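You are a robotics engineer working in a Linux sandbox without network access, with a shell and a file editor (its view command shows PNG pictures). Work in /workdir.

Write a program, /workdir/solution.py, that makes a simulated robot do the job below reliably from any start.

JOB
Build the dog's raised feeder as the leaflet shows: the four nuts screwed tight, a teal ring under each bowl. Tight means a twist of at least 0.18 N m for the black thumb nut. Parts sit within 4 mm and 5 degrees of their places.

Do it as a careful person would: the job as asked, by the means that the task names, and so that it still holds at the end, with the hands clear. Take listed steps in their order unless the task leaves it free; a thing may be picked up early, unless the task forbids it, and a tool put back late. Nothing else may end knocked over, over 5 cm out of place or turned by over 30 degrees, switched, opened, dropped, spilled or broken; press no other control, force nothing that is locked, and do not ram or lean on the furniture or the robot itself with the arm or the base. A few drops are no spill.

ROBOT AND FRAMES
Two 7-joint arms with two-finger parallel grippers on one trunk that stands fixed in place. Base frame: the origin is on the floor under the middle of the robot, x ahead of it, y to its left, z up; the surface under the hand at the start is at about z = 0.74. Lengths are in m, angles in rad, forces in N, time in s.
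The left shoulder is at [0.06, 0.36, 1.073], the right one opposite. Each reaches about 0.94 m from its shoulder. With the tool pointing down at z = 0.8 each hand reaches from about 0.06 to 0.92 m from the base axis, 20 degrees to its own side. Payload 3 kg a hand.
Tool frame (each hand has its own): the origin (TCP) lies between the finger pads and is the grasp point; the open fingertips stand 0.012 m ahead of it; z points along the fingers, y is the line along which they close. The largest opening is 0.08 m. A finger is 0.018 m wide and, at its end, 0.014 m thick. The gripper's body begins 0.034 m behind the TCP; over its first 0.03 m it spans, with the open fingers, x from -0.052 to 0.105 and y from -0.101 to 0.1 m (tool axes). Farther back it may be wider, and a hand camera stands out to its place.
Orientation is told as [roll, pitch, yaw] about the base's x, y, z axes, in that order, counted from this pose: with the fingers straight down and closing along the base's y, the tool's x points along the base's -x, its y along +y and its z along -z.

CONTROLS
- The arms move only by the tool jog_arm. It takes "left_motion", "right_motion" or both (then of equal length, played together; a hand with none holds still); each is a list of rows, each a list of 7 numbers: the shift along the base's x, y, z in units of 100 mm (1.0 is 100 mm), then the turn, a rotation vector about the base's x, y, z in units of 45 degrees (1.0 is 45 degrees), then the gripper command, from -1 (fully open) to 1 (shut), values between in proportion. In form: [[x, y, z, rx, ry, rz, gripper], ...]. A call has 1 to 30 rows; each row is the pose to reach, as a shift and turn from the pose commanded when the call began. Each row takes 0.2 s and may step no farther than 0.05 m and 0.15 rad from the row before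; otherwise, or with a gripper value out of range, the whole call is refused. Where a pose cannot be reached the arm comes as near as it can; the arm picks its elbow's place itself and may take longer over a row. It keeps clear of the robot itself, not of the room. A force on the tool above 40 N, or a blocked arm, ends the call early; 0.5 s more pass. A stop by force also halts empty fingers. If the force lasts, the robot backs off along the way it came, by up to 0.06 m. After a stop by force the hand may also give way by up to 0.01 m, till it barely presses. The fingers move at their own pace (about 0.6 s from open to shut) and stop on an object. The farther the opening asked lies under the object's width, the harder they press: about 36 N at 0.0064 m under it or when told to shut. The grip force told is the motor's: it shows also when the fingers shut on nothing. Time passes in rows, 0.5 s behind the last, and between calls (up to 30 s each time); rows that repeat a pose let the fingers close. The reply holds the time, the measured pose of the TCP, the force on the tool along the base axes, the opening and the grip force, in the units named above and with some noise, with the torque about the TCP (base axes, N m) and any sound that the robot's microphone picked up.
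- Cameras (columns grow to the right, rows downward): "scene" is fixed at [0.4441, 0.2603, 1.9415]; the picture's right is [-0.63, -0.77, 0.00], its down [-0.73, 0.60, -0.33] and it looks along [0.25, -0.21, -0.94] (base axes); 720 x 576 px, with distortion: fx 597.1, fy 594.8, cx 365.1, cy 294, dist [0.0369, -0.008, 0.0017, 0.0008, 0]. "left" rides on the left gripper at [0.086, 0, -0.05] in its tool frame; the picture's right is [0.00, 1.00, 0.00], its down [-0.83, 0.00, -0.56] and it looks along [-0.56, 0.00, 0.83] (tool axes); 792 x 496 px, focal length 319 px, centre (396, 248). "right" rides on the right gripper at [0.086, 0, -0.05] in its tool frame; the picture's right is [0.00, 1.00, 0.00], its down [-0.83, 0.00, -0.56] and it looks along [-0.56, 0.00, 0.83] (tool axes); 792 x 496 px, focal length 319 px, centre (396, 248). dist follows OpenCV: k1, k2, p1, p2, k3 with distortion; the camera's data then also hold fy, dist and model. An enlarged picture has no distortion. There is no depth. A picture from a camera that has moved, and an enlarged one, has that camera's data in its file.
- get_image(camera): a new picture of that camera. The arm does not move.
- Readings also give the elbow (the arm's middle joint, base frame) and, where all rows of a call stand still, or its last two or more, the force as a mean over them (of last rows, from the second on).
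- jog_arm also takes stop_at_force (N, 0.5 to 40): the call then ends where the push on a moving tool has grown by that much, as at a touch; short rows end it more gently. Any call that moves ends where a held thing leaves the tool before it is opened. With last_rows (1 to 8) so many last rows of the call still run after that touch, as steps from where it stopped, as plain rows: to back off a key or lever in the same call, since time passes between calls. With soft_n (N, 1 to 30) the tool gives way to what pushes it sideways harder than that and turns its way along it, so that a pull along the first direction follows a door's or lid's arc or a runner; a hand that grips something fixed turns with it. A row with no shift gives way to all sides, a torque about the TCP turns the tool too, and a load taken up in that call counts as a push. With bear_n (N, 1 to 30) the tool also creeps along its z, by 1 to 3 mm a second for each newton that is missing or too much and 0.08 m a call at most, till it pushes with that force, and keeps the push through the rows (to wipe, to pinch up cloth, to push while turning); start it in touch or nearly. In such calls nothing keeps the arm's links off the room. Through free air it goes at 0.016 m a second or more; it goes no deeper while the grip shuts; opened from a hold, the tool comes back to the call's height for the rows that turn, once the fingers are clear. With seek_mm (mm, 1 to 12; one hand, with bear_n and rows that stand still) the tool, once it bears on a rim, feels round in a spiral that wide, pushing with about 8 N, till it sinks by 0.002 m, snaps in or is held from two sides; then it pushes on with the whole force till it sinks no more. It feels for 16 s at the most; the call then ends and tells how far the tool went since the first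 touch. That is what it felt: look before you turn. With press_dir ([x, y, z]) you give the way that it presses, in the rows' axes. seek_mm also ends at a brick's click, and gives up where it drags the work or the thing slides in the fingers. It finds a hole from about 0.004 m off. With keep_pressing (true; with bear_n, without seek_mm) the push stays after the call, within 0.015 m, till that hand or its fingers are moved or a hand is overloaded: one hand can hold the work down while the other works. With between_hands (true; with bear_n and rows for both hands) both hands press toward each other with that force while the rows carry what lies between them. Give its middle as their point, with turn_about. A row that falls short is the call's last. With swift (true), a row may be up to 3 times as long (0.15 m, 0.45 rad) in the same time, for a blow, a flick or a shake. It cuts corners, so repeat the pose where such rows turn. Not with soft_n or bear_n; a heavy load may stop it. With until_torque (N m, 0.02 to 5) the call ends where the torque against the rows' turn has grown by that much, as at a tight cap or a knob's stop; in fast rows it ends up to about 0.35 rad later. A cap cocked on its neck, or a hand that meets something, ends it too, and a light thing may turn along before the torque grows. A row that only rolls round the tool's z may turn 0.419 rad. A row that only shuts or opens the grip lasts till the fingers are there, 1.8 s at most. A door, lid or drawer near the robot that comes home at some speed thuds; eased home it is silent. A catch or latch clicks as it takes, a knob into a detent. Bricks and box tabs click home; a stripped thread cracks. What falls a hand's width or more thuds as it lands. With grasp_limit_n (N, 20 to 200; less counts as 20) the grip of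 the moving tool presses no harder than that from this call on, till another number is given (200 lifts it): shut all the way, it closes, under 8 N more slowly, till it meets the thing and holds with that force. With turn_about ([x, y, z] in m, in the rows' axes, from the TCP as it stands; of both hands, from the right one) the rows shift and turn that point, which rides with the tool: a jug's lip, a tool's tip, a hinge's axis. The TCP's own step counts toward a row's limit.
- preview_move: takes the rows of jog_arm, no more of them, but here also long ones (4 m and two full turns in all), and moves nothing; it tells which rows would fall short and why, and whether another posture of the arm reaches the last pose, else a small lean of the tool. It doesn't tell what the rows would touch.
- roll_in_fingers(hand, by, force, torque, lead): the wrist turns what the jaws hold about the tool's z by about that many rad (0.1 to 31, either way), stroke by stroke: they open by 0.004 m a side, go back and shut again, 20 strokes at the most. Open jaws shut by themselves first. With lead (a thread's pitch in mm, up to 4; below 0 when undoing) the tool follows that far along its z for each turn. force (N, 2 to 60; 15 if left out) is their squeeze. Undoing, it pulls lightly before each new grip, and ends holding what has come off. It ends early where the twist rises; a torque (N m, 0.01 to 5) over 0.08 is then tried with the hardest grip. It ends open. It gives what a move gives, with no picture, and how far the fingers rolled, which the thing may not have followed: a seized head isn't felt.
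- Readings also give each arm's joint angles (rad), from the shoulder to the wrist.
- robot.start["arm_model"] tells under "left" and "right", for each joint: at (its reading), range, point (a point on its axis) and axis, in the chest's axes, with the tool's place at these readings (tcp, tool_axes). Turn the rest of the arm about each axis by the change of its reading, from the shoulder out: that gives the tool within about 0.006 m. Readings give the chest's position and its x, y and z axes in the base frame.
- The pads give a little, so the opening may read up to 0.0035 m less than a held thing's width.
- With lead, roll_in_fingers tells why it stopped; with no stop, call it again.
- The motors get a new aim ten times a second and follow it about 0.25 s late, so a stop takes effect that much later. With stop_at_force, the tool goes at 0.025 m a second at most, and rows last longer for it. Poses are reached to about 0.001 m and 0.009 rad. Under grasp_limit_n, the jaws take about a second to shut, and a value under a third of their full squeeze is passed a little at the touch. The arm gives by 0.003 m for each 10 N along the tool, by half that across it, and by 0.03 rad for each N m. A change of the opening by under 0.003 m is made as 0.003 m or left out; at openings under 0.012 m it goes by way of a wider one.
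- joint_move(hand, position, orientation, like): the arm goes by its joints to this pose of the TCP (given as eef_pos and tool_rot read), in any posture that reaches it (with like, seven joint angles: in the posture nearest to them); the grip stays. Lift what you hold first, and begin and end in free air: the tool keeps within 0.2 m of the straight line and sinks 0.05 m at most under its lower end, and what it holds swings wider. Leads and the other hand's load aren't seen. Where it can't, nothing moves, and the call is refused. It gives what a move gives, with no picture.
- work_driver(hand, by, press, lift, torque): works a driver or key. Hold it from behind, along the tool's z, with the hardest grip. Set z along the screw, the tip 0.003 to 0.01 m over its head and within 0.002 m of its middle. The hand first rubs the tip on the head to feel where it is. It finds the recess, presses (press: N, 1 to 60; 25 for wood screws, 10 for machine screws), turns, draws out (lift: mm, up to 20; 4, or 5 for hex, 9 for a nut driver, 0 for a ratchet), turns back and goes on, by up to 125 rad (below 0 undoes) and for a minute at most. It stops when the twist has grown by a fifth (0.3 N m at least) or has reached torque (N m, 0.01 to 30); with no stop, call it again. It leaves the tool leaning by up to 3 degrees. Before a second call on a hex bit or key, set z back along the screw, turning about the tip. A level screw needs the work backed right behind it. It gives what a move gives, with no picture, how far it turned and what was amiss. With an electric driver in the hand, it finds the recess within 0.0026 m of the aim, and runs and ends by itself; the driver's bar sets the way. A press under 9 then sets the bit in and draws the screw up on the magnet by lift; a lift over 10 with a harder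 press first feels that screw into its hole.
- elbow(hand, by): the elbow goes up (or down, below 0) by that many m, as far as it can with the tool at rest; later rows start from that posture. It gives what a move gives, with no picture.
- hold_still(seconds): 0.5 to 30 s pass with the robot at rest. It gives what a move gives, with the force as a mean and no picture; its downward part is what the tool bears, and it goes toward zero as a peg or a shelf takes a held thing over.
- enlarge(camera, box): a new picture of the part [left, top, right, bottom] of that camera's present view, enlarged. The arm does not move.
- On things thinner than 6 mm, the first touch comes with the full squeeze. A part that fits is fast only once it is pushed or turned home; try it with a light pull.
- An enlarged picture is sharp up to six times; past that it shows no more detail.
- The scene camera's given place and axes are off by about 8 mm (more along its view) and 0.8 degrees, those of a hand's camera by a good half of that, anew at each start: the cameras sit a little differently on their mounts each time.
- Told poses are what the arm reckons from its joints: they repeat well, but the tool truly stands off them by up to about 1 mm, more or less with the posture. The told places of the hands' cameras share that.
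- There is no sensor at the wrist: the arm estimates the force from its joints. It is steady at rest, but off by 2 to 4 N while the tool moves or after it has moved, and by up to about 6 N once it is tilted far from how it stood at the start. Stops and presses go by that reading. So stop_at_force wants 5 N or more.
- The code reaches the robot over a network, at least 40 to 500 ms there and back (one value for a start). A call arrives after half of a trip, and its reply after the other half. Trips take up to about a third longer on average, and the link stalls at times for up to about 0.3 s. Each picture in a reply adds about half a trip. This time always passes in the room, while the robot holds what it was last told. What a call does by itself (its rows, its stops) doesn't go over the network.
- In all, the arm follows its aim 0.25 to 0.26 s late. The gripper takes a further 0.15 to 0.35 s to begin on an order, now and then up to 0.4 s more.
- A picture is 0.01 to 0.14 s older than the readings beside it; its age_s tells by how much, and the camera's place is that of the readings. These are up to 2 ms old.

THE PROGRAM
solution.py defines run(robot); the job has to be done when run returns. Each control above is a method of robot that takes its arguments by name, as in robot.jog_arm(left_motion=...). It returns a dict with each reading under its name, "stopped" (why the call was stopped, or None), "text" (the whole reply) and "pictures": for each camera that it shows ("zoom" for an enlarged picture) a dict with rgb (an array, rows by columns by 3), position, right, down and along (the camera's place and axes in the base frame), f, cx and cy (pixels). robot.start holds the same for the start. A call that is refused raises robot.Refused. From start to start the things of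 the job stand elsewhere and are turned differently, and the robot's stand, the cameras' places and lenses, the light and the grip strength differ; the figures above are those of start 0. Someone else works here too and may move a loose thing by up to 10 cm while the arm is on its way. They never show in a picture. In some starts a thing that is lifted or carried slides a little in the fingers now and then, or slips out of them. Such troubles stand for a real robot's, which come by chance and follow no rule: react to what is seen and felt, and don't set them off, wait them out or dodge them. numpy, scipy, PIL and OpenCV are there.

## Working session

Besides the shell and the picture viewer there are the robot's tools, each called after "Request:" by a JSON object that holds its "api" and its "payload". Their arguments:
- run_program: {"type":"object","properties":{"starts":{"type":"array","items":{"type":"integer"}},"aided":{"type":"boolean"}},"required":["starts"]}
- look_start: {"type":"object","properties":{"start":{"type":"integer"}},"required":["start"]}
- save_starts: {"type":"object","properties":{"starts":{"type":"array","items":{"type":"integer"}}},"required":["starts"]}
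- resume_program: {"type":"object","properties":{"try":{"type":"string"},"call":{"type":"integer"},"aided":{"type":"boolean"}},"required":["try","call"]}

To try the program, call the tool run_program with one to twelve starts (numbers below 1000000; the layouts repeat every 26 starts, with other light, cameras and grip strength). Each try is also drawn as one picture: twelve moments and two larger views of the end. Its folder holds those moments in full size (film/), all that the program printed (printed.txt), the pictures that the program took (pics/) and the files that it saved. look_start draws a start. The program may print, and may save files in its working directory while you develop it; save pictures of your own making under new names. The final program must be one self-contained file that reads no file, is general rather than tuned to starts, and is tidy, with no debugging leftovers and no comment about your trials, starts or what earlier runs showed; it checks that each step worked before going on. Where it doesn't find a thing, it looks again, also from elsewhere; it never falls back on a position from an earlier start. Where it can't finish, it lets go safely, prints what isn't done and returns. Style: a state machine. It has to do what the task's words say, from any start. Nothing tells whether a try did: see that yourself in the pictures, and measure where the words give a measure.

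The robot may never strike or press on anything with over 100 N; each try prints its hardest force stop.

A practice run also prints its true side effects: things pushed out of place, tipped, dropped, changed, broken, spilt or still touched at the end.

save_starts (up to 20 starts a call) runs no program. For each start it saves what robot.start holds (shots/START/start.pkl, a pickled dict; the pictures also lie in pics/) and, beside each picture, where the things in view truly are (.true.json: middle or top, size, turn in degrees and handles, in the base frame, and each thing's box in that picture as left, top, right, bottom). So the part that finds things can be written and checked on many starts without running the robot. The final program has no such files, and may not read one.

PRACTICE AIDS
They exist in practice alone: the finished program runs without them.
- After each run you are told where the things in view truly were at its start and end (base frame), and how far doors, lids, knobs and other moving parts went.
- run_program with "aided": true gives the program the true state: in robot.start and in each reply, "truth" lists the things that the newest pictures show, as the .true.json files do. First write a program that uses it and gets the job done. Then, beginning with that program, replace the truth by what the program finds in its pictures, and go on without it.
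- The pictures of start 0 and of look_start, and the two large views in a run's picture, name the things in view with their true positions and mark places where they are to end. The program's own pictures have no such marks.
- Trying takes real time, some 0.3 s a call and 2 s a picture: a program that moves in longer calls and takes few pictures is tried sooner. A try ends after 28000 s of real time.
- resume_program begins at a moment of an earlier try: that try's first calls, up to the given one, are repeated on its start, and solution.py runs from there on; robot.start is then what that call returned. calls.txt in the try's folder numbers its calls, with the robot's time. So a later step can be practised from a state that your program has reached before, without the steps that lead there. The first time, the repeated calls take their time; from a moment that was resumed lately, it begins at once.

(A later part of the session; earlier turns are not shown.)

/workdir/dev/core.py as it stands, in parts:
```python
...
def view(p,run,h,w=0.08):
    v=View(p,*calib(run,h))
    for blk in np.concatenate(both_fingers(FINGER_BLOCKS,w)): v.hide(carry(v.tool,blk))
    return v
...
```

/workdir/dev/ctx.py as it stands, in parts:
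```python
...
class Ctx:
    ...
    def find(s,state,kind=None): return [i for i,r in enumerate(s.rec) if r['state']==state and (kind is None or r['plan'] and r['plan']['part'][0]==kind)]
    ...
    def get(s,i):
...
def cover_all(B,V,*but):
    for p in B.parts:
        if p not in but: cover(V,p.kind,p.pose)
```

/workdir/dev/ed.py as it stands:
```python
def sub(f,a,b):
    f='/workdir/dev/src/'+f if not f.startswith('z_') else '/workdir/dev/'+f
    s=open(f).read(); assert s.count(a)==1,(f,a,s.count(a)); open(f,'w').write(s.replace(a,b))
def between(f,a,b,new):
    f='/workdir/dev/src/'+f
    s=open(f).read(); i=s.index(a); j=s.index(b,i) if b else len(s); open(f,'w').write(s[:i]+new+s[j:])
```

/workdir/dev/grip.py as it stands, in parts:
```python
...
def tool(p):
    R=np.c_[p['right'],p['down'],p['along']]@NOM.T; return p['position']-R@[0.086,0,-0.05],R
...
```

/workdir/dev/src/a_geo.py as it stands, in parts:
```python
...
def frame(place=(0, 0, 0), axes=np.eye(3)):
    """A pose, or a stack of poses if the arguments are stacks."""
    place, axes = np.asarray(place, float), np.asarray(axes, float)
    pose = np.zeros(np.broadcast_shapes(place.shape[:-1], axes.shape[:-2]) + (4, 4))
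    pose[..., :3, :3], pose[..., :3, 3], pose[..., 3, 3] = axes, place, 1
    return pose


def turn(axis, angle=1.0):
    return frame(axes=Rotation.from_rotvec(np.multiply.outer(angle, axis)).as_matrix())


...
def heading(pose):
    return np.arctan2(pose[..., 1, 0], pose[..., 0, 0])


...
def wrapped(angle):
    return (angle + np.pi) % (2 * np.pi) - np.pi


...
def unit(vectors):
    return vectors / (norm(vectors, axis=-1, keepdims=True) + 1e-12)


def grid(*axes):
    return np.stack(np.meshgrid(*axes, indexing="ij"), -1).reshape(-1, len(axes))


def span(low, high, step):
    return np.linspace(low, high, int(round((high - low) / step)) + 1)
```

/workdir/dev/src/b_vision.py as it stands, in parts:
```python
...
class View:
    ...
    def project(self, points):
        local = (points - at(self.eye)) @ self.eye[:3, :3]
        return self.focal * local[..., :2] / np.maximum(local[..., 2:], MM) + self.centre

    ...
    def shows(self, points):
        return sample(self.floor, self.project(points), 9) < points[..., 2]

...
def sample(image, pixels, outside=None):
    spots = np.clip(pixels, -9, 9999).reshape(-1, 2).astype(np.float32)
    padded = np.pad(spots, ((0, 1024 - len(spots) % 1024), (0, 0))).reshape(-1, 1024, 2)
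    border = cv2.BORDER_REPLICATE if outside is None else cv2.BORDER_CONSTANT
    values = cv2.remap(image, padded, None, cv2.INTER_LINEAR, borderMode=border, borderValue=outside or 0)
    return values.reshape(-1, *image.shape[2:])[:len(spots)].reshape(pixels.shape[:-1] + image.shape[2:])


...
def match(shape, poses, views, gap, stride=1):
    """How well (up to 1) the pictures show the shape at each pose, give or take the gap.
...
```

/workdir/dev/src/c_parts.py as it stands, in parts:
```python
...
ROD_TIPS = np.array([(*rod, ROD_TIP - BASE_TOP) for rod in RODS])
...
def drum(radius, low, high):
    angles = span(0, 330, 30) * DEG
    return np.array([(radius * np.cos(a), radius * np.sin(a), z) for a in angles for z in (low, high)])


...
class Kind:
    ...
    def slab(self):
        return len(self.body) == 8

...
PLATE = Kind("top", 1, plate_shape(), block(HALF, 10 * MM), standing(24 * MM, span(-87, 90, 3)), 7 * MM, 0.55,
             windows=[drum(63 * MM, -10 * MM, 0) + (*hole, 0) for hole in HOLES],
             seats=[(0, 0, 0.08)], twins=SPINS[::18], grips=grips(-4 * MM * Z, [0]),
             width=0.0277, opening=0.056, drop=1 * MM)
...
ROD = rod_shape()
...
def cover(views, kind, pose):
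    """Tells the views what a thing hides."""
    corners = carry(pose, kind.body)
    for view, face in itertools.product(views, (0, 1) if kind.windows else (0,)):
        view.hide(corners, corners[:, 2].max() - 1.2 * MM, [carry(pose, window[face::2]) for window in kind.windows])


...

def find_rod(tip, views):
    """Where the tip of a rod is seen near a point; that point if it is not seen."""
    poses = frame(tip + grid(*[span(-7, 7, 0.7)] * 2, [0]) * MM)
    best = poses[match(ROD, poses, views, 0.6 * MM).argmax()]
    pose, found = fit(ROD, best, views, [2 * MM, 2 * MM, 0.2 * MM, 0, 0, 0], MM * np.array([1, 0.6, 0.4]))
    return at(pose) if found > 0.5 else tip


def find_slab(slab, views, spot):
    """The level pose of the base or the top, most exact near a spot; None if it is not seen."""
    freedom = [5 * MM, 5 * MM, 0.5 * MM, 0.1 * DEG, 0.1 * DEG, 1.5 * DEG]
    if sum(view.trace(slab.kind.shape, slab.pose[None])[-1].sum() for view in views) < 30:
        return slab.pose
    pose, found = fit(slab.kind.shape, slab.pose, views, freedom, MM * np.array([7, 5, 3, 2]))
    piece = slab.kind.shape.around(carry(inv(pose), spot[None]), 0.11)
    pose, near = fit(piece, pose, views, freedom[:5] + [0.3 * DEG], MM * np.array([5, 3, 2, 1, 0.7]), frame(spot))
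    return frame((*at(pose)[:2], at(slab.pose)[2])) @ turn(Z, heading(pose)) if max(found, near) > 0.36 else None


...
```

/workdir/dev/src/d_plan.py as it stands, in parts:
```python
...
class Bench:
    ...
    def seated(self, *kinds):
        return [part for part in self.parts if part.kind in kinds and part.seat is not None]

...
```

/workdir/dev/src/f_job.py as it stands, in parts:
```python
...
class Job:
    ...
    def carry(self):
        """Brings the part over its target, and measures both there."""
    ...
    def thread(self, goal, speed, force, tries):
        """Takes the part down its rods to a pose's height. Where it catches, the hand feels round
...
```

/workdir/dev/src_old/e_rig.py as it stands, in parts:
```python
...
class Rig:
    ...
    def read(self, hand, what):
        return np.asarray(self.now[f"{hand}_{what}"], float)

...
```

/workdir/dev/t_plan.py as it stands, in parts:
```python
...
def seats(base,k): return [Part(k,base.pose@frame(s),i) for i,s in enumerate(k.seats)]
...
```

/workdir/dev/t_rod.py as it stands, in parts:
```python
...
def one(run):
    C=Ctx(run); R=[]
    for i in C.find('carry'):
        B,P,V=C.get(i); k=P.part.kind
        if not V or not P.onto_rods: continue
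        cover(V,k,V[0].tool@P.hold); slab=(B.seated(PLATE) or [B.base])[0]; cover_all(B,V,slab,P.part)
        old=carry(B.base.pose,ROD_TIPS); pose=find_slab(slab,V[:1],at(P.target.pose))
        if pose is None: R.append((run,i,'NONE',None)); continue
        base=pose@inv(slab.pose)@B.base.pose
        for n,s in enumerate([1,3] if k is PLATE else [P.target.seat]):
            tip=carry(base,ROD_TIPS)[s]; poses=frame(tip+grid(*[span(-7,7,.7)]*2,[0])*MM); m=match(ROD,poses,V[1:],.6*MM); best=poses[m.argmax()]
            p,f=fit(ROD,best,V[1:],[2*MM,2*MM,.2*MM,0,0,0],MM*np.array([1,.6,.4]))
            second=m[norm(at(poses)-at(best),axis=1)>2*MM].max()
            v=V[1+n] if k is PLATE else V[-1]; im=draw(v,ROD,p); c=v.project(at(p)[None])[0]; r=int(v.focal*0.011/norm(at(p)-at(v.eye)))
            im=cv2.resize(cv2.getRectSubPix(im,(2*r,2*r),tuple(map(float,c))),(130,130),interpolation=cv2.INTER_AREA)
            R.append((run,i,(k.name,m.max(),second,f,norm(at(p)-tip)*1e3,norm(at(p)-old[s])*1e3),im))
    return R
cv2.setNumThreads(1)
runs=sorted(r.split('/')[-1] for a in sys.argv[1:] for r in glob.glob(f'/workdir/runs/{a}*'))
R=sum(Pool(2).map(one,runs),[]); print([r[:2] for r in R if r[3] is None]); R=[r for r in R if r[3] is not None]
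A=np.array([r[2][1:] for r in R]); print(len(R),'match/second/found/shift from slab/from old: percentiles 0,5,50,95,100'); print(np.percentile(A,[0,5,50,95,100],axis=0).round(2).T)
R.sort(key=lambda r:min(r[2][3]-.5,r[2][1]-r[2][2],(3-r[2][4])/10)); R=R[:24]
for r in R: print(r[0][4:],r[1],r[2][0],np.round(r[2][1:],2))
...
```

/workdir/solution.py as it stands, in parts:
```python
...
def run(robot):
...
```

```bash
cd /workdir && grep -n "" runs/016_start83/log.txt | cut -c1-250 | sed -n '/ top /,$p' | head -110; echo; cat runs/017_start83/solution.py | head -70; cat runs/017_start83/printed.txt | cut -c1-260
```

```text
51:FETCH t315 c177 left top [0.764 0.532 0.772] -> 0 [0.708 0.135 0.841] cost 1.3 tilt 0
52:   part top score 0.89 moved [-0.   0.3 -0.3] err [ 0.7 -0.5 -0.3] tilt 0/0.1 dyaw -0.1
53:   hold top 0.78 moved [-0.3  0.   0.9] rot [ 0.1 -0.   0.1] err [ 0.8  0.1 -0.6] tilt 0/0.2 dyaw 0.1 | planned err [0.5 0.1 0.3] tilt 0/0.1 dyaw 0.2
54:   frame 0.45 moved [ 0.1 -0.4 -0. ] 0.06 err [-0.2 -0.9  0. ] tilt 0/0.0 dyaw 0.4
55:   frame 0.36 moved [-0.1 -0.4 -0. ] -0.04 err [-0.3 -1.3 -0. ] tilt 0/0.0 dyaw 0.4
56:   seated top True 0.76 0.67 [-0.4  0.4  3.3] err [ 0.3  0.2 -0.1] tilt 1/0.9 dyaw -0.6
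57:FETCH t349 c196 left nut [0.551 0.433 0.75 ] -> 2 [ 0.639 -0.027  0.858] cost 1.9 tilt 0
58:   part nut score 0.88 moved [-0.2  0.4  0.2] err [ 0.4 -0.3  0.2] tilt 0/0.0
59:   hold nut 0.87 moved [-0.4  0.   0.6] rot [-0. -0.  0.] err [ 0.3 -0.4 -0.1] tilt 0/0.1 | planned err [ 0.  -0.2  0.4] tilt 0/0.1
60:   frame 0.45 moved [1.1 0.3 0. ] -0.40 err [ 0.8 -1.   0. ] tilt 0/0.0 dyaw 0.0
61:   frame 0.55 moved [1.2 1.3 0. ] -0.56 err [3.  0.3 0. ] tilt 0/0.0 dyaw -0.6
62:   seated nut True 0.4 0.81 [-0.2 -0.9  1.6] err [0.2 1.1 1.7] tilt 0/0.4
63:TIGHTEN t381 c217
64:   frame 0.36 moved [-0.3 -1.1 -0. ] 0.68 err [ 2.7 -0.9  0. ] tilt 0/0.0 dyaw 0.1
65:   seated nut True 0.41 0.96 [ 0.2  0.1 -0.6] err [ 2.3  0.1 -0.5] tilt 0/0.1
66:     | 225 roll_in_fingers fingers rolled: 17.977 ; strokes: 7 {'r': ([0.6395, -0.0264, 0.8596], [0.3, -1.4, 0.5])}
67:     | 226 roll_in_fingers fingers rolled: 15.533 ; strokes: 6 {'r': ([0.6379, -0.0273, 0.8561], [-1.0, -0.2, 1.8])}
68:     | 227 roll_in_fingers fingers rolled: 3.368 ; strokes: 5 ; stopped: the twist at the wrist rose to the torque asked for {'r': ([0.6338, -0.0272, 0.856], [-0.9, -2.7, 2.5])}
69:   frame 0.34 moved [-1.9 -2.   0. ] -0.07 err [2.8 0.1 0. ] tilt 0/0.0 dyaw 0.1
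70:   seated nut False 0.18 0.31 [ 0.   0.3 -1.8] err [ 5.  -0.6  5.3] tilt 0/0.1
71:TROUBLE tighten the nut is not tight t570 c233
72:RECOVER t570 c233
73:SURVEY t574 c235
74:   seated nut True 0.53 0.79 [-0.3  1.2 -6.8] err [ 0.7 -1.1  0.3] tilt 0/0.3
75:   found 8 BA(705,131,761) l0(635,291,796) l1(775,290,796) l2(634,-29,796) l3(774,-30,796) TO0(705,131,841) n2(634,-29,858) b(841,-377,772,L1) b(802,-205,772) r(668,-148,756) r(614,-376,752,L4) PA(764,485,748) BO(746,-226,748) n(704,-293,758) n(83
76:TIGHTEN t586 c247
77:   frame 0.36 moved [2.3 0.3 0. ] -0.52 err [ 1.9 -1.2  0. ] tilt 0/0.0 dyaw -0.7
78:   seated nut True 0.44 0.96 [-0.1  0.2 -6.9] err [ 1.8 -1.1  0.2] tilt 0/0.1
79:     | 255 roll_in_fingers fingers rolled: 2.321 ; strokes: 4 ; stopped: it turns too hard, or the strokes slip, at about 0.36 N m {'r': ([0.6344, -0.0297, 0.8573], [-1.5, -2.0, 0.9])}
80:   frame 0.36 moved [ 0.6 -1.3  0. ] 0.31 err [ 2.5 -1.5  0. ] tilt 0/0.0 dyaw -0.4
81:   seated nut True 0.43 0.95 [ 0.   0.3 -7. ] err [ 1.3 -0.7  0.1] tilt 0/0.3
82:TROUBLE tighten the nut is not tight t637 c261
83:RECOVER t637 c261
84:SURVEY t641 c263
85:   seated nut True 0.51 0.85 [-0.4  1.  -6.9] err [ 0.1 -0.9  0.2] tilt 0/0.3
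86:   found 8 BA(705,129,761) l0(634,289,796) l1(774,290,796) l2(636,-31,796) l3(776,-30,796) TO0(705,129,841) n2(636,-31,858) b(841,-376,772,L1) b(802,-205,772) r(668,-148,756) r(614,-376,752,L5) PA(764,485,748) BO(746,-226,748) n(703,-293,758) n(83
87:TIGHTEN t654 c275
88:   frame 0.38 moved [2.5 0.4 0. ] -0.61 err [ 2.5 -1.2  0. ] tilt 0/0.0 dyaw -0.4
89:   seated nut True 0.48 0.95 [ 0.1  0.3 -7.2] err [ 1.4 -0.4 -0.1] tilt 0/0.2
90:     | 283 roll_in_fingers fingers rolled: 6.161 ; strokes: 6 ; stopped: the twist at the wrist rose to the torque asked for {'r': ([0.6336, -0.0299, 0.8571], [0.5, -0.9, 2.5])}
91:   frame 0.37 moved [-1.3 -1.5  0. ] -0.23 err [ 2.2 -0.7  0. ] tilt 0/0.0 dyaw -0.6
92:   seated nut True 0.46 0.96 [ 0.1  0.3 -7.3] err [ 1.5 -0.6 -0.2] tilt 0/0.1
93:FETCH t726 c289 right nut [ 0.703 -0.293  0.758] -> 3 [ 0.774 -0.032  0.858] cost 2.1 tilt 5
94:   part nut score 0.94 moved [-0.2 -0.2  0.2] err [ 1.2 -1.3  0.2] tilt 0/0.0
95:   hold nut 0.8 moved [ 0.1 -0.1  0.5] rot [ 0.1 -0.1 -0. ] err [ 2.1 -0.8 -0.1] tilt 0/0.1 | planned err [ 2.1 -0.7  0.4] tilt 0/0.2
96:   frame 0.44 moved [1.1 1.  0. ] -0.42 err [3.3 0.3 0. ] tilt 0/0.0 dyaw -1.1
97:   frame 0.34 moved [-0.7  1.7  0. ] 0.29 err [2.5 2.  0. ] tilt 0/0.0 dyaw -0.8
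98:   seated nut True 0.54 0.88 [ 1.  -1.7 -1.4] err [ 2.3  0.4 -1.3] tilt 0/0.7
99:TIGHTEN t759 c311
100:   frame 0.39 moved [ 0.6  1.1 -0. ] -0.22 err [3.2 3.1 0. ] tilt 0/0.0 dyaw -1.0
101:   seated nut True 0.46 0.88 [ 1.  -1.9 -1.3] err [ 2.4  1.  -1.2] tilt 0/0.6
102:     | 318 roll_in_fingers fingers rolled: 17.628 ; strokes: 7 {'r': ([0.7741, -0.0315, 0.8598], [0.4, 0.5, 3.5])}
103:     | 319 roll_in_fingers fingers rolled: 15.708 ; strokes: 6 {'r': ([0.773, -0.0328, 0.8568], [-1.1, -1.5, 3.1])}
104:     | 320 roll_in_fingers fingers rolled: 4.206 ; strokes: 4 ; stopped: the twist at the wrist rose to the torque asked for {'r': ([0.7706, -0.0317, 0.8571], [0.4, -2.3, 2.1])}
105:   frame 0.4 moved [-1.6 -0.4  0. ] -0.22 err [2.6 2.7 0. ] tilt 0/0.0 dyaw -0.2
106:   seated nut True 0.54 0.82 [ 0.6 -1.7 -8. ] err [ 1.8  0.6 -0.9] tilt 0/0.6
107:FETCH t930 c326 left nut [0.613 0.398 0.758] -> 1 [0.779 0.29  0.858] cost 2.1 tilt 0
108:   part nut score 0.91 moved [0.  0.8 0.1] err [0.8 0.6 0.1] tilt 0/0.0
109:   hold nut 0.87 moved [-0.9  0.   0.8] rot [ 0.   0.1 -0. ] err [ 0.6 -0.4 -0.5] tilt 0/0.3 | planned err [0.  0.3 0.3] tilt 0/0.2
110:   frame 0.27 moved [-1.2 -6.2  0. ] -0.10 err [ 1.4 -3.5  0. ] tilt 0/0.0 dyaw -0.3
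111:     | 344 jog_arm stopped in row 9 (left hand): the force on the tool changed by as much as was asked; the commanded pose now li {'l': ([0.7782, 0.284, 0.8775], [0.6, -0.6, 1.5])}
112:   feel short 6.3
113:     | 345 jog_arm the left tool went since the first touch: [-0.0027, 0.0041, -0.0108] ; stopped in row 3 (left hand): it sank and bears again, or is held from two sides; the commanded pose is now th {'l': ([0.775, 0.2882, 0.8669], [0.3, -0.4, 1
114:   frame 0.42 moved [-3.2  0.5  0. ] 1.27 err [-1.8 -3.   0. ] tilt 0/0.0 dyaw 1.0
115:   seated nut False 0.12 0.09 [ 0.3  0.  -1. ] err [-4.5 -2.1 -0.9] tilt 0/0.1
116:TROUBLE release the nut does not sit in its place t970 c349
117:RECOVER t970 c349
118:SURVEY t972 c350
119:   seated nut True 0.55 0.71 [1.2 0.2 0.7] err [-0.7 -0.5  0.8] tilt 0/0.3
120:   found 8 BA(703,128,761) l0(634,288,796) l1(774,287,796) l2(632,-32,796) l3(772,-33,796) TO0(703,128,841) n1(774,287,858) n2(632,-32,858) n3(772,-33,858) b(841,-376,772) b(802,-205,772) r(668,-148,756) r(614,-376,753,L4) PA(764,484,748) BO(745,
121:TIGHTEN t985 c362
122:   frame 0.49 moved [2.1 1.2 0. ] -1.06 err [ 2.1 -0.1  0. ] tilt 0/0.0 dyaw -0.4
123:   seated nut True 0.65 0.93 [-0.6  0.6 -3. ] err [ 2.5 -0.3 -2.9] tilt 0/0.8
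124:     | 370 roll_in_fingers fingers rolled: 5.498 ; strokes: 5 ; stopped: the twist at the wrist rose to the torque asked for {'l': ([0.7756, 0.2876, 0.8602], [1.8, -1.0, 1.2])}
125:   frame 0.48 moved [0.5 0.2 0. ] -0.00 err [1.5 0.1 0. ] tilt 0/0.0 dyaw -0.4
126:   seated nut True 0.63 0.91 [-0.6  0.6 -3.9] err [ 2.9 -0.1 -2.8] tilt 0/0.9
127:FETCH t1043 c376 left nut [0.83  0.379 0.758] -> 0 [0.64  0.291 0.858] cost 2.2 tilt 0
128:   part nut score 0.93 moved [0.2 0.5 0. ] err [ 0.4 -0.6  0. ] tilt 0/0.1
129:   hold nut 0.61 moved [-0.3  0.   0.5] rot [ 0.   0.1 -0. ] err [ 0.3 -0.2 -0.4] tilt 0/0.1 | planned err [0.2 0.  0.1] tilt 0/0.1
130:   frame 0.33 moved [-0.2 -3.6  0. ] 0.51 err [ 1.3 -3.4  0. ] tilt 0/0.0 dyaw 0.1
131:     | 393 jog_arm stopped in row 8 (left hand): the force on the tool changed by as much as was asked; the commanded pose now li {'l': ([0.638, 0.287, 0.8778], [2.7, -0.8, 0.1])}
132:   feel short 6.8
133:     | 394 jog_arm the left tool went since the first touch: [-0.0017, 0.0029, -0.0106] ; stopped in row 3 (left hand): it sank and bears again, or is held from two sides; the commanded pose is now th {'l': ([0.6367, 0.2895, 0.867], [0.8, -0.4, 1
134:   frame 0.54 moved [0.3 0.3 0. ] -0.43 err [ 1.6 -3.1  0. ] tilt 0/0.0 dyaw -0.4
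135:   seated nut True 0.5 0.96 [-0.6  0.  -5.8] err [ 2.8 -2.5 -5.7] tilt 0/0.6
136:TIGHTEN t1077 c398
137:   frame 0.43 moved [-0.  -1.7  0. ] 0.29 err [ 1.6 -4.8  0. ] tilt 0/0.0 dyaw -0.1
138:   seated nut False 0.15 0.22 [ 0.   0.6 -4.6] err [ 2.6 -4.  -4.5] tilt 0/0.2
139:TROUBLE tighten the nut is not on its rod t1081 c402
140:RECOVER t1081 c402
141:SURVEY t1084 c404
142:   seated nut True 0.46 0.76 [1.2 1.2 0.5] err [-0.2 -0.4  0.6] tilt 0/0.5
143:   found 8 BA(703,128,761) l0(635,288,796) l1(775,288,796) l2(632,-32,796) l3(772,-32,796) TO0(703,128,841) n0(635,288,858) n1(775,288,858) n2(632,-32,858) n3(772,-32,858) b(841,-377,772) b(802,-205,772) r(668,-148,756) r(614,-376,752,L5) PA(763,
144:TIGHTEN t1097 c416
145:   frame 0.32 moved [1.3 0.2 0. ] 0.77 err [ 0.7 -0.8  0. ] tilt 0/0.0 dyaw 1.4
146:   seated nut False 0.14 0.2 [-0.1  0.7 -7.1] err [-2.4 -1.6 -7. ] tilt 0/0.2
147:TROUBLE tighten the nut is not on its rod t1108 c421
148:RECOVER t1108 c421
149:SURVEY t1111 c423
150:   seated nut True 0.48 0.71 [ 1.3  1.1 -0.7] err [-0.2 -0.5 -0.6] tilt 0/0.2
151:   found 8 BA(703,128,761) l0(635,288,796) l1(775,287,796) l2(632,-32,796) l3(772,-33,796) TO0(703,128,841) n0(635,288,858) n1(775,287,858) n2(632,-32,858) n3(772,-33,858) b(841,-377,772,L1) b(801,-205,772) r(668,-148,756) r(614,-376,752,L4) PA(7
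152:TIGHTEN t1122 c435
153:   frame 0.31 moved [ 1.5 -0.2 -0. ] 0.91 err [ 0.8 -1.3 -0. ] tilt 0/0.0 dyaw 1.5
154:   seated nut False 0.12 0.14 [-0.2  0.4 -6.7] err [-2.7 -2.5 -6.6] tilt 0/0.1
155:TROUBLE tighten the nut is not on its rod t1132 c440
156:RECOVER t1132 c440
157:SURVEY t1135 c442
158:   seated nut True 0.49 0.78 [1.3 1.  0.2] err [ 0.1 -0.3  0.3] tilt 0/0.7
159:   found 8 BA(703,128,761) l0(635,289,796) l1(775,288,796) l2(632,-31,796) l3(772,-32,796) TO0(703,128,841) n0(635,289,858) n1(775,288,858) n2(632,-31,858) n3(772,-32,858) b(841,-376,772,L1) b(801,-204,772) r(668,-148,756) r(614,-376,752,L5) PA(7
160:TIGHTEN t1148 c454

import numpy as np
def run(robot):
    def nut(tag,r):
        p=robot.get_image(camera='scene'); q=robot.get_image(camera='left')
        T=[t for t in q['truth']+p['truth'] if t['name']=='black thumb nut' and t['centre'][0]>0.75 and 0.25<t['centre'][1]<0.32]
        x=[l for l in r['text'].split('\n') if l and not l.startswith(('clock','left_','right_','chest','left joints'))]
        print(tag,x,r['left_eef_pos'],r['left_tool_rot'],r['left_width'],r['left_contact_force'],r['left_torque'],r['left_joint angles'],[(t['centre'],t['yaw'],t['tilt']) for t in T[:1]])
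    nut('start',robot.start)
    nut('fwd',robot.roll_in_fingers(hand='left',by=4,force=15,torque=0.3,lead=1.25))
    nut('back',robot.roll_in_fingers(hand='left',by=-4,force=15,torque=0.6,lead=-1.25))
    nut('fwd',robot.roll_in_fingers(hand='left',by=12,force=15,torque=0.3,lead=1.25))
start ['fingers rolled: 5.498', 'strokes: 5', 'stopped: the twist at the wrist rose to the torque asked for'] [0.7754, 0.2875, 0.8601] [0.0, 0.0, -2.042] 0.0436 [1.8, -1.0, 1.2] [0.16, 0.19, 0.0] [0.161, 0.775, -0.075, 1.47, 0.066, 0.901, -1.977] [([0.776, 0.2
fwd ['fingers rolled: 0.017', 'strokes: 2', 'stopped: the twist at the wrist rose to the torque asked for'] [0.7758, 0.2884, 0.8602] [-0.002, 0.0, -2.206] 0.0425 [0.2, -1.0, 0.3] [0.23, -0.16, -0.02] [0.129, 0.773, -0.037, 1.47, 0.031, 0.901, -2.122] [([0.776,
back ['fingers rolled: -3.997', 'strokes: 2'] [0.776, 0.2884, 0.8611] [0.0, -0.002, 1.794] 0.0418 [-0.1, -1.7, 0.1] [0.18, -0.08, 0.01] [0.588, 0.901, -0.651, 1.443, 0.595, 1.0, 1.588] [([0.776, 0.289, 0.858], 31.0, 0)]
fwd ['fingers rolled: 3.718', 'strokes: 3', 'stopped: the twist at the wrist rose to the torque asked for'] [0.7758, 0.2882, 0.8602] [0.002, 0.002, -1.064] 0.0418 [0.6, 0.0, 0.4] [0.05, 0.04, 0.05] [0.161, 0.773, -0.077, 1.47, 0.066, 0.901, -0.998] [([0.776, 0
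```

```bash
cd /workdir/dev && export OMP_NUM_THREADS=1 OPENBLAS_NUM_THREADS=1 && time python t_rod.py 015 016
```

```text
[]
79 match/second/found/shift from slab/from old: percentiles 0,5,50,95,100
[[0.64 0.8  0.92 0.96 0.97]
 [0.02 0.7  0.85 0.92 0.95]
 [0.   0.82 0.93 0.98 1.  ]
 [0.09 0.2  0.94 5.32 9.17]
 [0.09 0.34 1.04 5.3  9.36]]
start84 62 nut [0.86 0.02 0.   9.17 9.17]
start81 69 nut [0.92 0.92 0.84 8.7  9.36]
start98 14 leg [0.86 0.85 0.78 7.84 8.34]
start81 76 nut [0.95 0.95 0.77 6.04 5.87]
start86 41 top [0.9  0.86 0.94 5.23 5.23]
start83 68 nut [0.94 0.76 0.9  4.83 3.99]
start89 36 top [0.92 0.88 0.94 4.32 4.32]
start83 77 nut [0.9  0.73 0.9  3.98 2.96]
start86 41 top [0.93 0.88 1.   3.92 3.92]
start89 48 nut [0.89 0.82 0.94 3.24 3.18]
start81 45 top [0.78 0.78 0.92 1.04 1.23]
start89 62 nut [0.84 0.83 0.92 2.91 3.21]
start89 36 top [0.93 0.88 0.98 2.96 2.96]
start89 31 leg [0.92 0.91 0.92 1.46 1.46]
start98 59 nut [0.9  0.89 0.97 1.65 1.51]
start81 57 nut [0.94 0.91 0.96 1.55 0.32]
start84 36 top [0.94 0.91 1.   1.03 1.02]
start92 43 nut [0.89 0.83 0.91 2.66 1.35]
start89 55 nut [0.95 0.92 0.99 0.4  0.34]
start84 14 leg [0.92 0.89 0.95 1.31 1.11]
start92 26 leg [0.96 0.93 0.92 0.5  0.57]
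start92 31 top [0.91 0.87 0.96 0.63 0.63]
start81 9 leg [0.93 0.89 0.92 0.2  0.46]
start90 21 leg [0.92 0.87 0.84 0.2  0.77]
real	0m6.577s
user	0m12.125s
sys	0m0.384s
```

View /workdir/dev/s1.png

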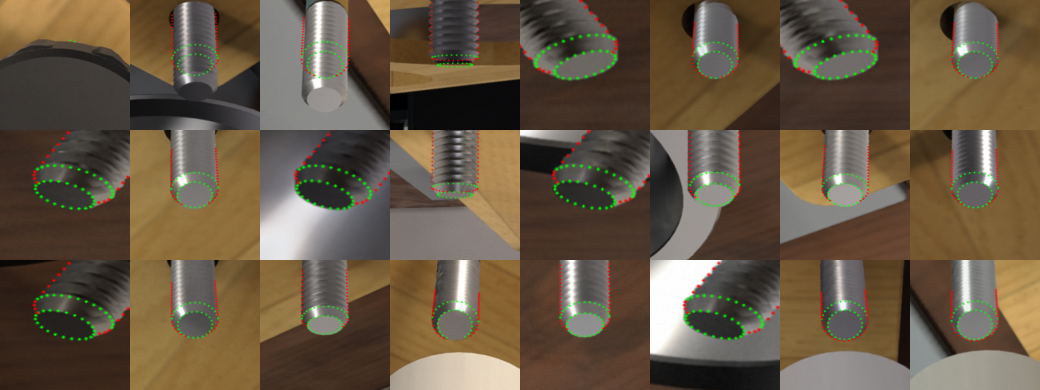

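```bash
cd /workdir/dev && export OMP_NUM_THREADS=1 OPENBLAS_NUM_THREADS=1 && python - <<'E'
from ed import *
between('c_parts.py','def find_rod(','def find_slab(','''def find_rod(tip, view):
    """Where the tip of a rod is seen near a point; that point if it is not seen.
    Its plain end face tells the tip from the turns of the thread."""
    poses = frame(tip + grid(*[span(-7, 7, 0.7)] * 2, [0]) * MM)
    face = carry(poses, drum(2.1 * MM, 0, 0))
    mottle = sample(view.log, view.project(face)).mean(-1).std(1)
    scores = (match(ROD, poses, [view], 0.6 * MM) - 2 * mottle) * view.shows(face).all(1)
    pose, found = fit(ROD, poses[scores.argmax()], [view], [2 * MM, 2 * MM, 0.2 * MM, 0, 0, 0],
                      MM * np.array([1, 0.6, 0.4]))
    return at(pose) if scores.max() > 0.6 and found > 0.7 else tip


''')
s=open('t_rod.py').read()
a=s.index("            tip=carry(base"); b=s.index("            second=")
s=s[:a]+'''            tip=carry(base,ROD_TIPS)[s]; v=V[1+n] if k is PLATE else V[-1]
            poses=frame(tip+grid(*[span(-7,7,.7)]*2,[0])*MM); face=carry(poses,drum(2.1*MM,0,0)); mot=sample(v.log,v.project(face)).mean(-1).std(1)
            m=(match(ROD,poses,[v],.6*MM)-2*mot)*v.shows(face).all(1); best=poses[m.argmax()]
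            p,f=fit(ROD,best,[v],[2*MM,2*MM,.2*MM,0,0,0],MM*np.array([1,.6,.4]))
'''+s[b:]
s=s.replace("R.sort(key=lambda r:min(r[2][3]-.5,r[2][1]-r[2][2],(3-r[2][4])/10))","R.sort(key=lambda r:min(r[2][3]-.75,r[2][1]-.7,r[2][1]-r[2][2],(3-r[2][4])/10))")
open('t_rod.py','w').write(s)
E
time python t_rod.py 013 014 015 016
```

```text
multiprocessing.pool.RemoteTraceback: 
"""
Traceback (most recent call last):
  File "/workdir/dev/t_rod.py", line 5, in one
    C=Ctx(run); R=[]
  File "/workdir/dev/ctx.py", line 6, in __init__
    s.run=run; s.rec=pickle.load(open(f'/workdir/runs/{run}/rec.pkl','rb'))
                                 ~~~~^^^^^^^^^^^^^^^^^^^^^^^^^^^^^^^^^^^^^
FileNotFoundError: [Errno 2] No such file or directory: '/workdir/runs/013_start60/rec.pkl'
"""

The above exception was the direct cause of the following exception:

Traceback (most recent call last):
  File "/workdir/dev/t_rod.py", line 25, in <module>
    R=sum(Pool(2).map(one,runs),[]); print([r[:2] for r in R if r[3] is None]); R=[r for r in R if r[3] is not None]
          ~~~~~~~~~~~^^^^^^^^^^
FileNotFoundError: [Errno 2] No such file or directory: '/workdir/runs/013_start60/rec.pkl'

real	0m10.954s
user	0m15.922s
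sys	0m0.470s
```

View /workdir/dev/s1.png

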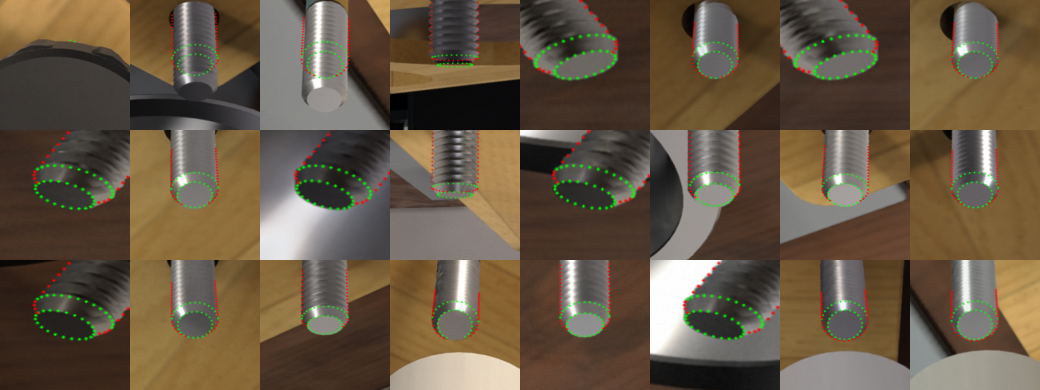

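```bash
cd /workdir/dev && export OMP_NUM_THREADS=1 OPENBLAS_NUM_THREADS=1 && time python t_rod.py 014 015 016
```

```text
[]
119 match/second/found/shift from slab/from old: percentiles 0,5,50,95,100
[[0.   0.71 0.9  0.95 0.95]
 [0.   0.45 0.58 0.73 0.76]
 [0.   0.86 0.94 0.99 1.  ]
 [0.02 0.15 0.82 4.36 9.9 ]
 [0.09 0.33 1.02 4.04 9.9 ]]
start84 62 nut [-0.  -0.   0.   9.9  9.9]
start81 76 nut [0.91 0.76 0.82 9.52 9.12]
start84 9 leg [0.49 0.47 0.45 8.07 6.82]
start0 59 nut [0.73 0.71 0.71 5.74 5.15]
start86 41 top [0.89 0.46 0.94 5.23 5.23]
start83 68 nut [0.91 0.53 0.9  4.78 4.01]
start89 36 top [0.91 0.51 0.94 4.32 4.32]
start83 77 nut [0.87 0.51 0.91 3.97 2.93]
start86 41 top [0.82 0.63 1.   3.92 3.92]
start92 31 top [0.62 0.46 0.79 1.04 1.04]
start89 62 nut [0.79 0.57 0.92 3.35 3.44]
start0 37 leg [0.67 0.53 0.77 0.62 1.42]
start89 48 nut [0.86 0.64 0.94 3.24 3.23]
start0 42 top [0.72 0.59 0.94 3.16 3.38]
start0 9 leg [0.69 0.62 0.9  0.08 1.22]
start29 41 top [0.7  0.55 0.95 2.19 2.19]
start89 36 top [0.82 0.57 0.98 2.96 2.96]
start81 45 top [0.71 0.39 0.92 1.04 1.23]
start92 43 nut [0.74 0.63 0.93 2.64 1.33]
start98 14 leg [0.74 0.57 0.92 0.04 0.6 ]
start46 31 leg [0.77 0.73 0.99 0.87 0.84]
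start98 21 leg [0.75 0.58 0.98 1.33 1.33]
start37 61 nut [0.79 0.73 0.87 1.57 1.34]
start0 42 top [0.93 0.6  0.92 2.39 3.45]
real	0m8.113s
user	0m14.769s
sys	0m0.434s
```

View /workdir/dev/s1.png

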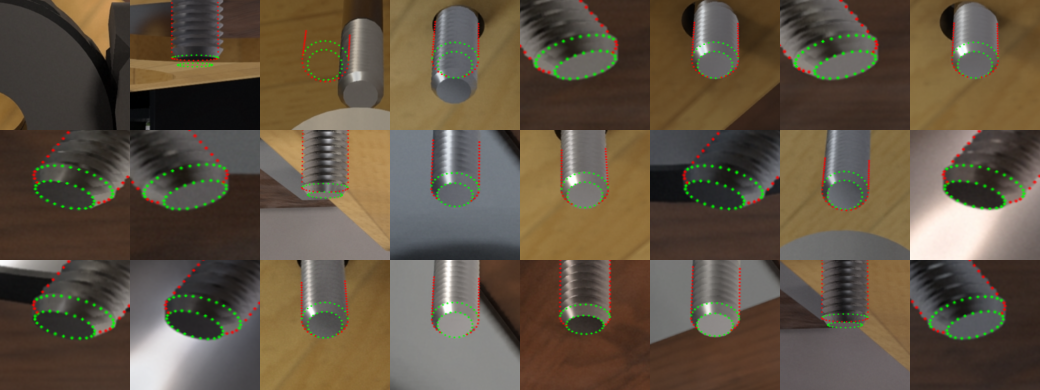

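```bash
cd /workdir && grep -n "" runs/016_start83/log.txt | cut -c1-220 | sed -n '160,230p'; tail -30 runs/016_start83/printed.txt | cut -c1-300; grep -h "seated top" runs/01[3-6]*/log.txt | cut -c1-110
```

```text
160:TIGHTEN t1148 c454
161:   frame 0.46 moved [2.4 0.5 0. ] -0.44 err [ 1.9 -0.3  0. ] tilt 0/0.0 dyaw 0.1
162:   seated nut True 0.46 0.94 [-0.3  0.1 -2.4] err [ 2.2 -0.1 -2.3] tilt 0/0.4
163:     | 462 roll_in_fingers fingers rolled: 19.548 ; strokes: 8 {'l': ([0.6337, 0.2897, 0.8589], [0.2, 0.6, 0.8])}
164:     | 463 roll_in_fingers fingers rolled: 15.533 ; strokes: 6 {'l': ([0.6308, 0.2893, 0.8566], [1.2, -0.1, 1.4])}
165:     | 464 roll_in_fingers fingers rolled: 2.251 ; strokes: 4 ; stopped: the twist at the wrist rose to the torque asked for {'l': ([0.6303, 0.2892, 0.8561], [1.5, -1.2, 1.9])}
166:   frame 0.7 moved [-5.   0.1  0. ] 1.08 err [-0.2 -1.3  0. ] tilt 0/0.0 dyaw 0.2
167:   seated nut True 0.42 0.92 [ 0.1  0.7 -6.9] err [-0.5 -0.8  0.2] tilt 0/0.3
168:FETCH t1333 c470 right ring [ 0.614 -0.376  0.752] -> 1 [0.701 0.051 0.836] cost 2.6 tilt 8
169:   part ring score 0.95 moved [-0.2 -0.2  0.3] err [ 0.7 -0.4 -0.7] tilt 5/5.1
170:   hold ring 0.74 moved [1.3 0.8 0.3] rot [-0.1  0.   0.4] err [ 1.  -1.2 -0.1] tilt 0/0.2 | planned err [ 2.2 -0.2 -0.1] tilt 0/0.2
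171:   frame 0.8 moved [ 0.1 -0.1  0. ] 0.20 err [-0.  -1.4  0. ] tilt 0/0.0 dyaw 0.4
172:   frame 0.89 moved [ 0.2 -0.2  0. ] 0.04 err [ 0.1 -1.6  0. ] tilt 0/0.0 dyaw 0.4
173:   seated ring True 0.9 0.96 [ 2.2 -0.6  0.2] err [ 0.9 -1.2 -1. ] tilt 0/0.1
174:FETCH t1366 c488 left ring [ 0.668 -0.148  0.756] -> 0 [0.701 0.206 0.836] cost 2.9 tilt 0
175:   part ring score 0.93 moved [-1.2  0.  -0.7] err [-0.5 -0.6  0.3] tilt 0/0.1
176:   hold ring 0.7 moved [-0.2 -0.6  2. ] rot [-0.1 -0.4  0. ] err [ 0.3 -0.1 -0.5] tilt 0/0.4 | planned err [0.5 0.5 1.6] tilt 0/0.1
177:   frame 0.75 moved [-0.2  0.4  0. ] -0.19 err [-0.1 -1.2  0. ] tilt 0/0.0 dyaw 0.2
178:   frame 0.8 moved [ 0.6 -0.3  0. ] 0.11 err [ 0.6 -1.4  0. ] tilt 0/0.0 dyaw 0.3
179:   seated ring True 0.94 0.96 [ 0.4  0.2 -0. ] err [ 0.6 -0.2 -0.2] tilt 0/0.2
180:FETCH t1398 c505 right bowl [ 0.841 -0.376  0.772] -> 1 [0.702 0.051 0.822] cost 5.0 tilt 13
181:   part bowl score 0.89 moved [-0.5 -0.8 -0.1] err [ 0.4 -1.1 -0.1] tilt 0/1.1
182:   hold bowl 0.78 moved [-0.2 -2.3  2.2] rot [0.3 0.1 0.1] err [ 0.8 -0.6 -0.6] tilt 1/0.6 | planned err [0.  1.  2.1] tilt 1/0.3
183:   frame 0.97 moved [-0.4 -0.4  0. ] 0.08 err [ 0.2 -1.8  0. ] tilt 0/0.0 dyaw 0.4
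184:   frame 0.96 moved [-0.1  0.   0. ] 0.00 err [ 0.1 -1.8  0. ] tilt 0/0.0 dyaw 0.4
185:   seated bowl True 0.88 0.88 [ 1.9 -0.8  0.5] err [ 0.5 -0.6 -0.4] tilt 0/0.4
186:FETCH t1429 c522 right bowl [ 0.801 -0.204  0.772] -> 0 [0.701 0.206 0.822] cost 5.1 tilt 13
187:   part bowl score 0.91 moved [ 0.7 -0.6 -0.4] err [ 1.2 -1.   0.1] tilt 0/0.0
188:   hold bowl 0.72 moved [0.  2.5 1.6] rot [-0.4 -0.5  0.2] err [ 1.4 -1.1 -1.2] tilt 1/0.6 | planned err [ 3.4 -0.7  0.9] tilt 1/0.2
189:   frame 0.9 moved [0.6 0.  0. ] -0.01 err [ 0.7 -1.8  0. ] tilt 0/0.0 dyaw 0.4
190:   frame 0.94 moved [-0.  -0.5  0. ] 0.03 err [ 0.6 -2.3  0. ] tilt 0/0.0 dyaw 0.4
191:   seated bowl True 0.89 0.9 [1.8 2.2 0.3] err [ 0.8 -1.1  0.4] tilt 0/0.2
192:SURVEY t1456 c538
193:   seated bowl True 0.86 0.91 [ 2.7  1.8 -0.7] err [ 0.5 -0.6 -0.6] tilt 0/0.6
194:   seated bowl True 0.91 0.89 [ 2.1 -0.8 -0.1] err [ 0.3 -0.2 -1. ] tilt 0/0.5
195:   found 8 BA(700,129,761) l0(629,288,796) l1(769,289,796) l2(632,-32,796) l3(772,-31,796) TO0(700,129,841) b0(700,207,822) b1(701,51,822) r0(700,207,836) r1(701,51,836) n0(629,288,858) n1(769,289,858) n2(632,-32,858
196:FINISH t1470 c550
197:END t1478 c551 [] troubles 6 elbows {'left': [0.16, 0.49, 1.03], 'right': [-0.4, -0.15, 1.11]}
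tighten: the nut is not tight
tighten: the nut is not tight
release: the nut does not sit in its place
tighten: the nut is not on its rod
tighten: the nut is not on its rod
tighten: the nut is not on its rod
   seated top True 0.59 0.64 [-1.3 -0.1  0.7] err [-1.5 -1.6  0.3] tilt 0/0.8 dyaw 0.5
   seated top True 0.7 0.63 [-0.   0.   0.4] err [-0.6  0.9  0. ] tilt 0/0.3 dyaw -0.1
   seated top True 0.74 0.66 [-0.   0.   0.3] err [-0.2 -0.  -0.1] tilt 0/0.3 dyaw -0.5
   seated top True 0.75 0.69 [-0.   0.1  0. ] err [-0.   1.  -0.4] tilt 0/0.1 dyaw -0.5
   seated top True 0.76 0.65 [-0.   0.2 -0.2] err [-0.9 -0.5 -0.6] tilt 0/0.2 dyaw 0.2
   seated top True 0.76 0.67 [-0.4  0.4  3.3] err [ 0.3  0.2 -0.1] tilt 1/0.9 dyaw -0.6
   seated top True 0.7 0.63 [ 0.1 -0.  -0.2] err [-0.7  1.1 -0.6] tilt 0/0.6 dyaw -0.2
   seated top True 0.72 0.65 [-0.8 -0.   1.9] err [0.4 1.3 1.5] tilt 0/0.2 dyaw 0.0
   seated top True 0.74 0.65 [-0.   0.1  0.3] err [ 0.1 -0.4 -0.1] tilt 0/0.4 dyaw -0.2
   seated top True 0.78 0.68 [-0.2  0.9  3.1] err [-1.6  0.6 -0.3] tilt 2/2.2 dyaw -0.1
   seated top True 0.75 0.65 [-0.   0.  -0.1] err [ 0.1  0.5 -0.5] tilt 0/0.1 dyaw -0.2
   seated top True 0.72 0.58 [0.5 0.  3.3] err [-0.5 -0.2 -0.1] tilt 1/1.2 dyaw 0.2
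```

```bash
cd /workdir/dev && export OMP_NUM_THREADS=1 OPENBLAS_NUM_THREADS=1 && python - <<'E'
from ed import *
sub('c_parts.py','scores.max() > 0.6 and found > 0.7','scores.max() > 0.6 and found > 0.76')
E
cat > t_rod2.py <<'E'
from ctx import *
import sys
from multiprocessing import Pool
def one(run):
    C=Ctx(run); R=[]
    for i in C.find('carry'):
        B,P,V=C.get(i); k=P.part.kind
        if not V or not P.onto_rods or i+2>=len(C.rec) or C.rec[i+2]['state']!='release': continue
        B2,P2,V2=C.get(i+2)
        if not V2: continue
        real=V2[0].tool@P2.hold; used=P2.target.pose
        cover(V,k,V[0].tool@P2.hold); slab=(B.seated(PLATE) or [B.base])[0]; cover_all(B,V,slab,P.part)
        pose=find_slab(slab,V[:1],at(P.target.pose))
        base=pose@inv(slab.pose)@B.base.pose; rods=[1,3] if k is PLATE else [P.target.seat]
        tips=carry(base,ROD_TIPS)[rods]; seen=np.array([find_rod(t,v) for t,v in zip(tips,V[-len(rods):])])
        before,after=((p[-1]-p[0])@[1,1j,0] for p in (tips,seen)); yaw=np.angle(after*np.conj(before))
        b2=frame(seen.mean(0)*[1,1,0])@turn(Z,yaw)@frame(-tips.mean(0)*[1,1,0])@base
        S=frame(k.seats[P.target.seat]); e=lambda T:((at(T)-at(real))*1e3)[:2].round(1)
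        dy=lambda T:round(wrapped(2*(heading(T)-heading(real)))/2/DEG,2) if k is PLATE else 0
        R.append((run[:3]+run[9:],i,k.name,e(P.target.pose),e(used),e(base@S),e(b2@S),round(unit(at(V[0].eye)-tips[0])[2],2),[dy(T) for T in (P.target.pose,used,base,b2)]))
    return R
cv2.setNumThreads(1)
runs=sorted(r.split('/')[-1] for a in sys.argv[1:] for r in glob.glob(f'/workdir/runs/{a}*'))
R=sum(Pool(2).map(one,runs),[])
for k in ('leg','nut','top'):
    A=np.array([[norm(x) for x in r[3:7]] for r in R if r[2]==k]); print(k,len(A),'prior/used/slab/rod  median',np.median(A,0).round(1),'p90',np.percentile(A,90,axis=0).round(1),'max',A.max(0).round(1))
for r in R:
    if r[2]=='top' or max(norm(r[5]),norm(r[6]))>2.5: print(*r[:8],*(np.array(r[8]),)*(r[2]=='top'))
E
python t_rod2.py 014 015 016
```

```text
leg 48 prior/used/slab/rod  median [0.9 0.9 1.  0.9] p90 [1.9 1.3 2.  1.5] max [3.1 4.3 2.8 3.3]
nut 43 prior/used/slab/rod  median [1.5 1.  1.2 1.1] p90 [3.7 2.5 2.9 2.5] max [ 4.9  4.9  5.4 12.1]
top 12 prior/used/slab/rod  median [0.7 0.8 0.7 1.1] p90 [1.3 1.1 1.3 2.9] max [1.7 1.3 1.7 3.2]
0140 42 top [-0.6 -0.9] [ 0.3 -1. ] [ 0.4 -0.2] [ 2.1 -0.8] 0.38 [-0.1  -0.1  -0.01 -0.14]
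01429 41 top [0.7 0.8] [ 0.7 -0.1] [0.7 0.8] [1.8 0. ] 0.34 [-0.13 -0.15 -0.13 -0.17]
01429 46 nut [ 4.9 -0.6] [ 4.9 -0.4] [ 5.4 -0.4] [ 5.8 -1. ] 0.73
01437 38 top [0.5 0.7] [ 0.5 -0.8] [ 0.3 -0.6] [ 1.1 -0.9] 0.38 [0.06 0.2  0.11 0.21]
01446 36 top [ 0.3 -1.7] [ 0.5 -1.2] [ 0.3 -1.7] [ 0.5 -1.1] 0.35 [-0.12 -0.01 -0.12 -0.05]
01446 41 nut [ 2.1 -0.9] [ 1.7 -1. ] [ 1.8 -1.1] [ 1.8 -1.9] 0.74
01681 19 leg [ 3.1 -0.1] [2.9 0.5] [2.8 0.3] [3.3 0.4] 0.75
01681 45 top [-0.6 -0.1] [-0.1  0.3] [-0.3  0.6] [0.2 0.2] 0.37 [0.07 0.16 0.09 0.2 ]
01681 76 nut [-0.2 -3.9] [ 0.9 -2.3] [ 0.5 -2.8] [  6.4 -10.3] 0.11
01683 41 top [-0.3  0.1] [-0.1 -0.4] [-0.3 -0.3] [-0.3 -0.4] 0.36 [-0.16 -0.1  -0.13 -0.11]
01683 68 nut [3.3 2.1] [ 2.3 -4.2] [ 2.3 -4.1] [-0.1  0. ] 0.75
01684 36 top [-0.  -0.5] [ 1.1 -0.3] [ 0.5 -0.5] [ 0.4 -0.3] 0.38 [ 0.05 -0.01  0.04 -0.02]
01684 62 nut [-3.3  1.2] [-0.3  0.2] [-3.3  1.2] [-3.3  1.2] 0.99
01686 41 top [ 0.2 -0.3] [ 0.7 -0.4] [ 0.2 -0.3] [3.2 0.2] 0.36 [ 0.44 -0.    0.44  0.11]
01689 31 leg [2.2 1.5] [1.3 0.2] [2.2 1.5] [1.4 0. ] 0.55
01689 36 top [ 1.1 -0.8] [ 0.7 -0.4] [ 1.1 -0.8] [3. 0.] 0.34 [-0.24 -0.32 -0.24 -0.22]
01689 41 nut [ 4.  -0.8] [ 2.2 -0.2] [ 2.7 -0.6] [1.9 0. ] 0.76
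01689 62 nut [3.4 0.9] [1.1 2.3] [1.5 2.6] [ 0.3 -0.5] 0.17
01690 47 top [0.3 0.1] [ 0.8 -0.8] [0.3 0.1] [ 0.3 -0.9] 0.36 [ 0.13 -0.05  0.13 -0.02]
01690 52 nut [-3.7  0.4] [-1.1  2.2] [-1.1  2.5] [-0.6  0.9] 0.71
01692 31 top [ 0.2 -1.1] [ 0.2 -0.3] [ 0.2 -1.1] [ 0.4 -0.2] 0.35 [-0.11 -0.21 -0.11 -0.22]
01692 57 nut [-2.5 -2.2] [-1.7 -2.7] [-1.7 -2.3] [-1.4 -3.3] 0.62
01698 40 top [0.3 0.3] [ 0.6 -0.6] [0.3 0.3] [ 0.5 -0.6] 0.36 [-0.22 -0.04 -0.22 -0.01]
01698 45 nut [ 1.4 -0.4] [ 0.9 -0.1] [ 2.8 -0.3] [0.6 0.2] 0.73
```

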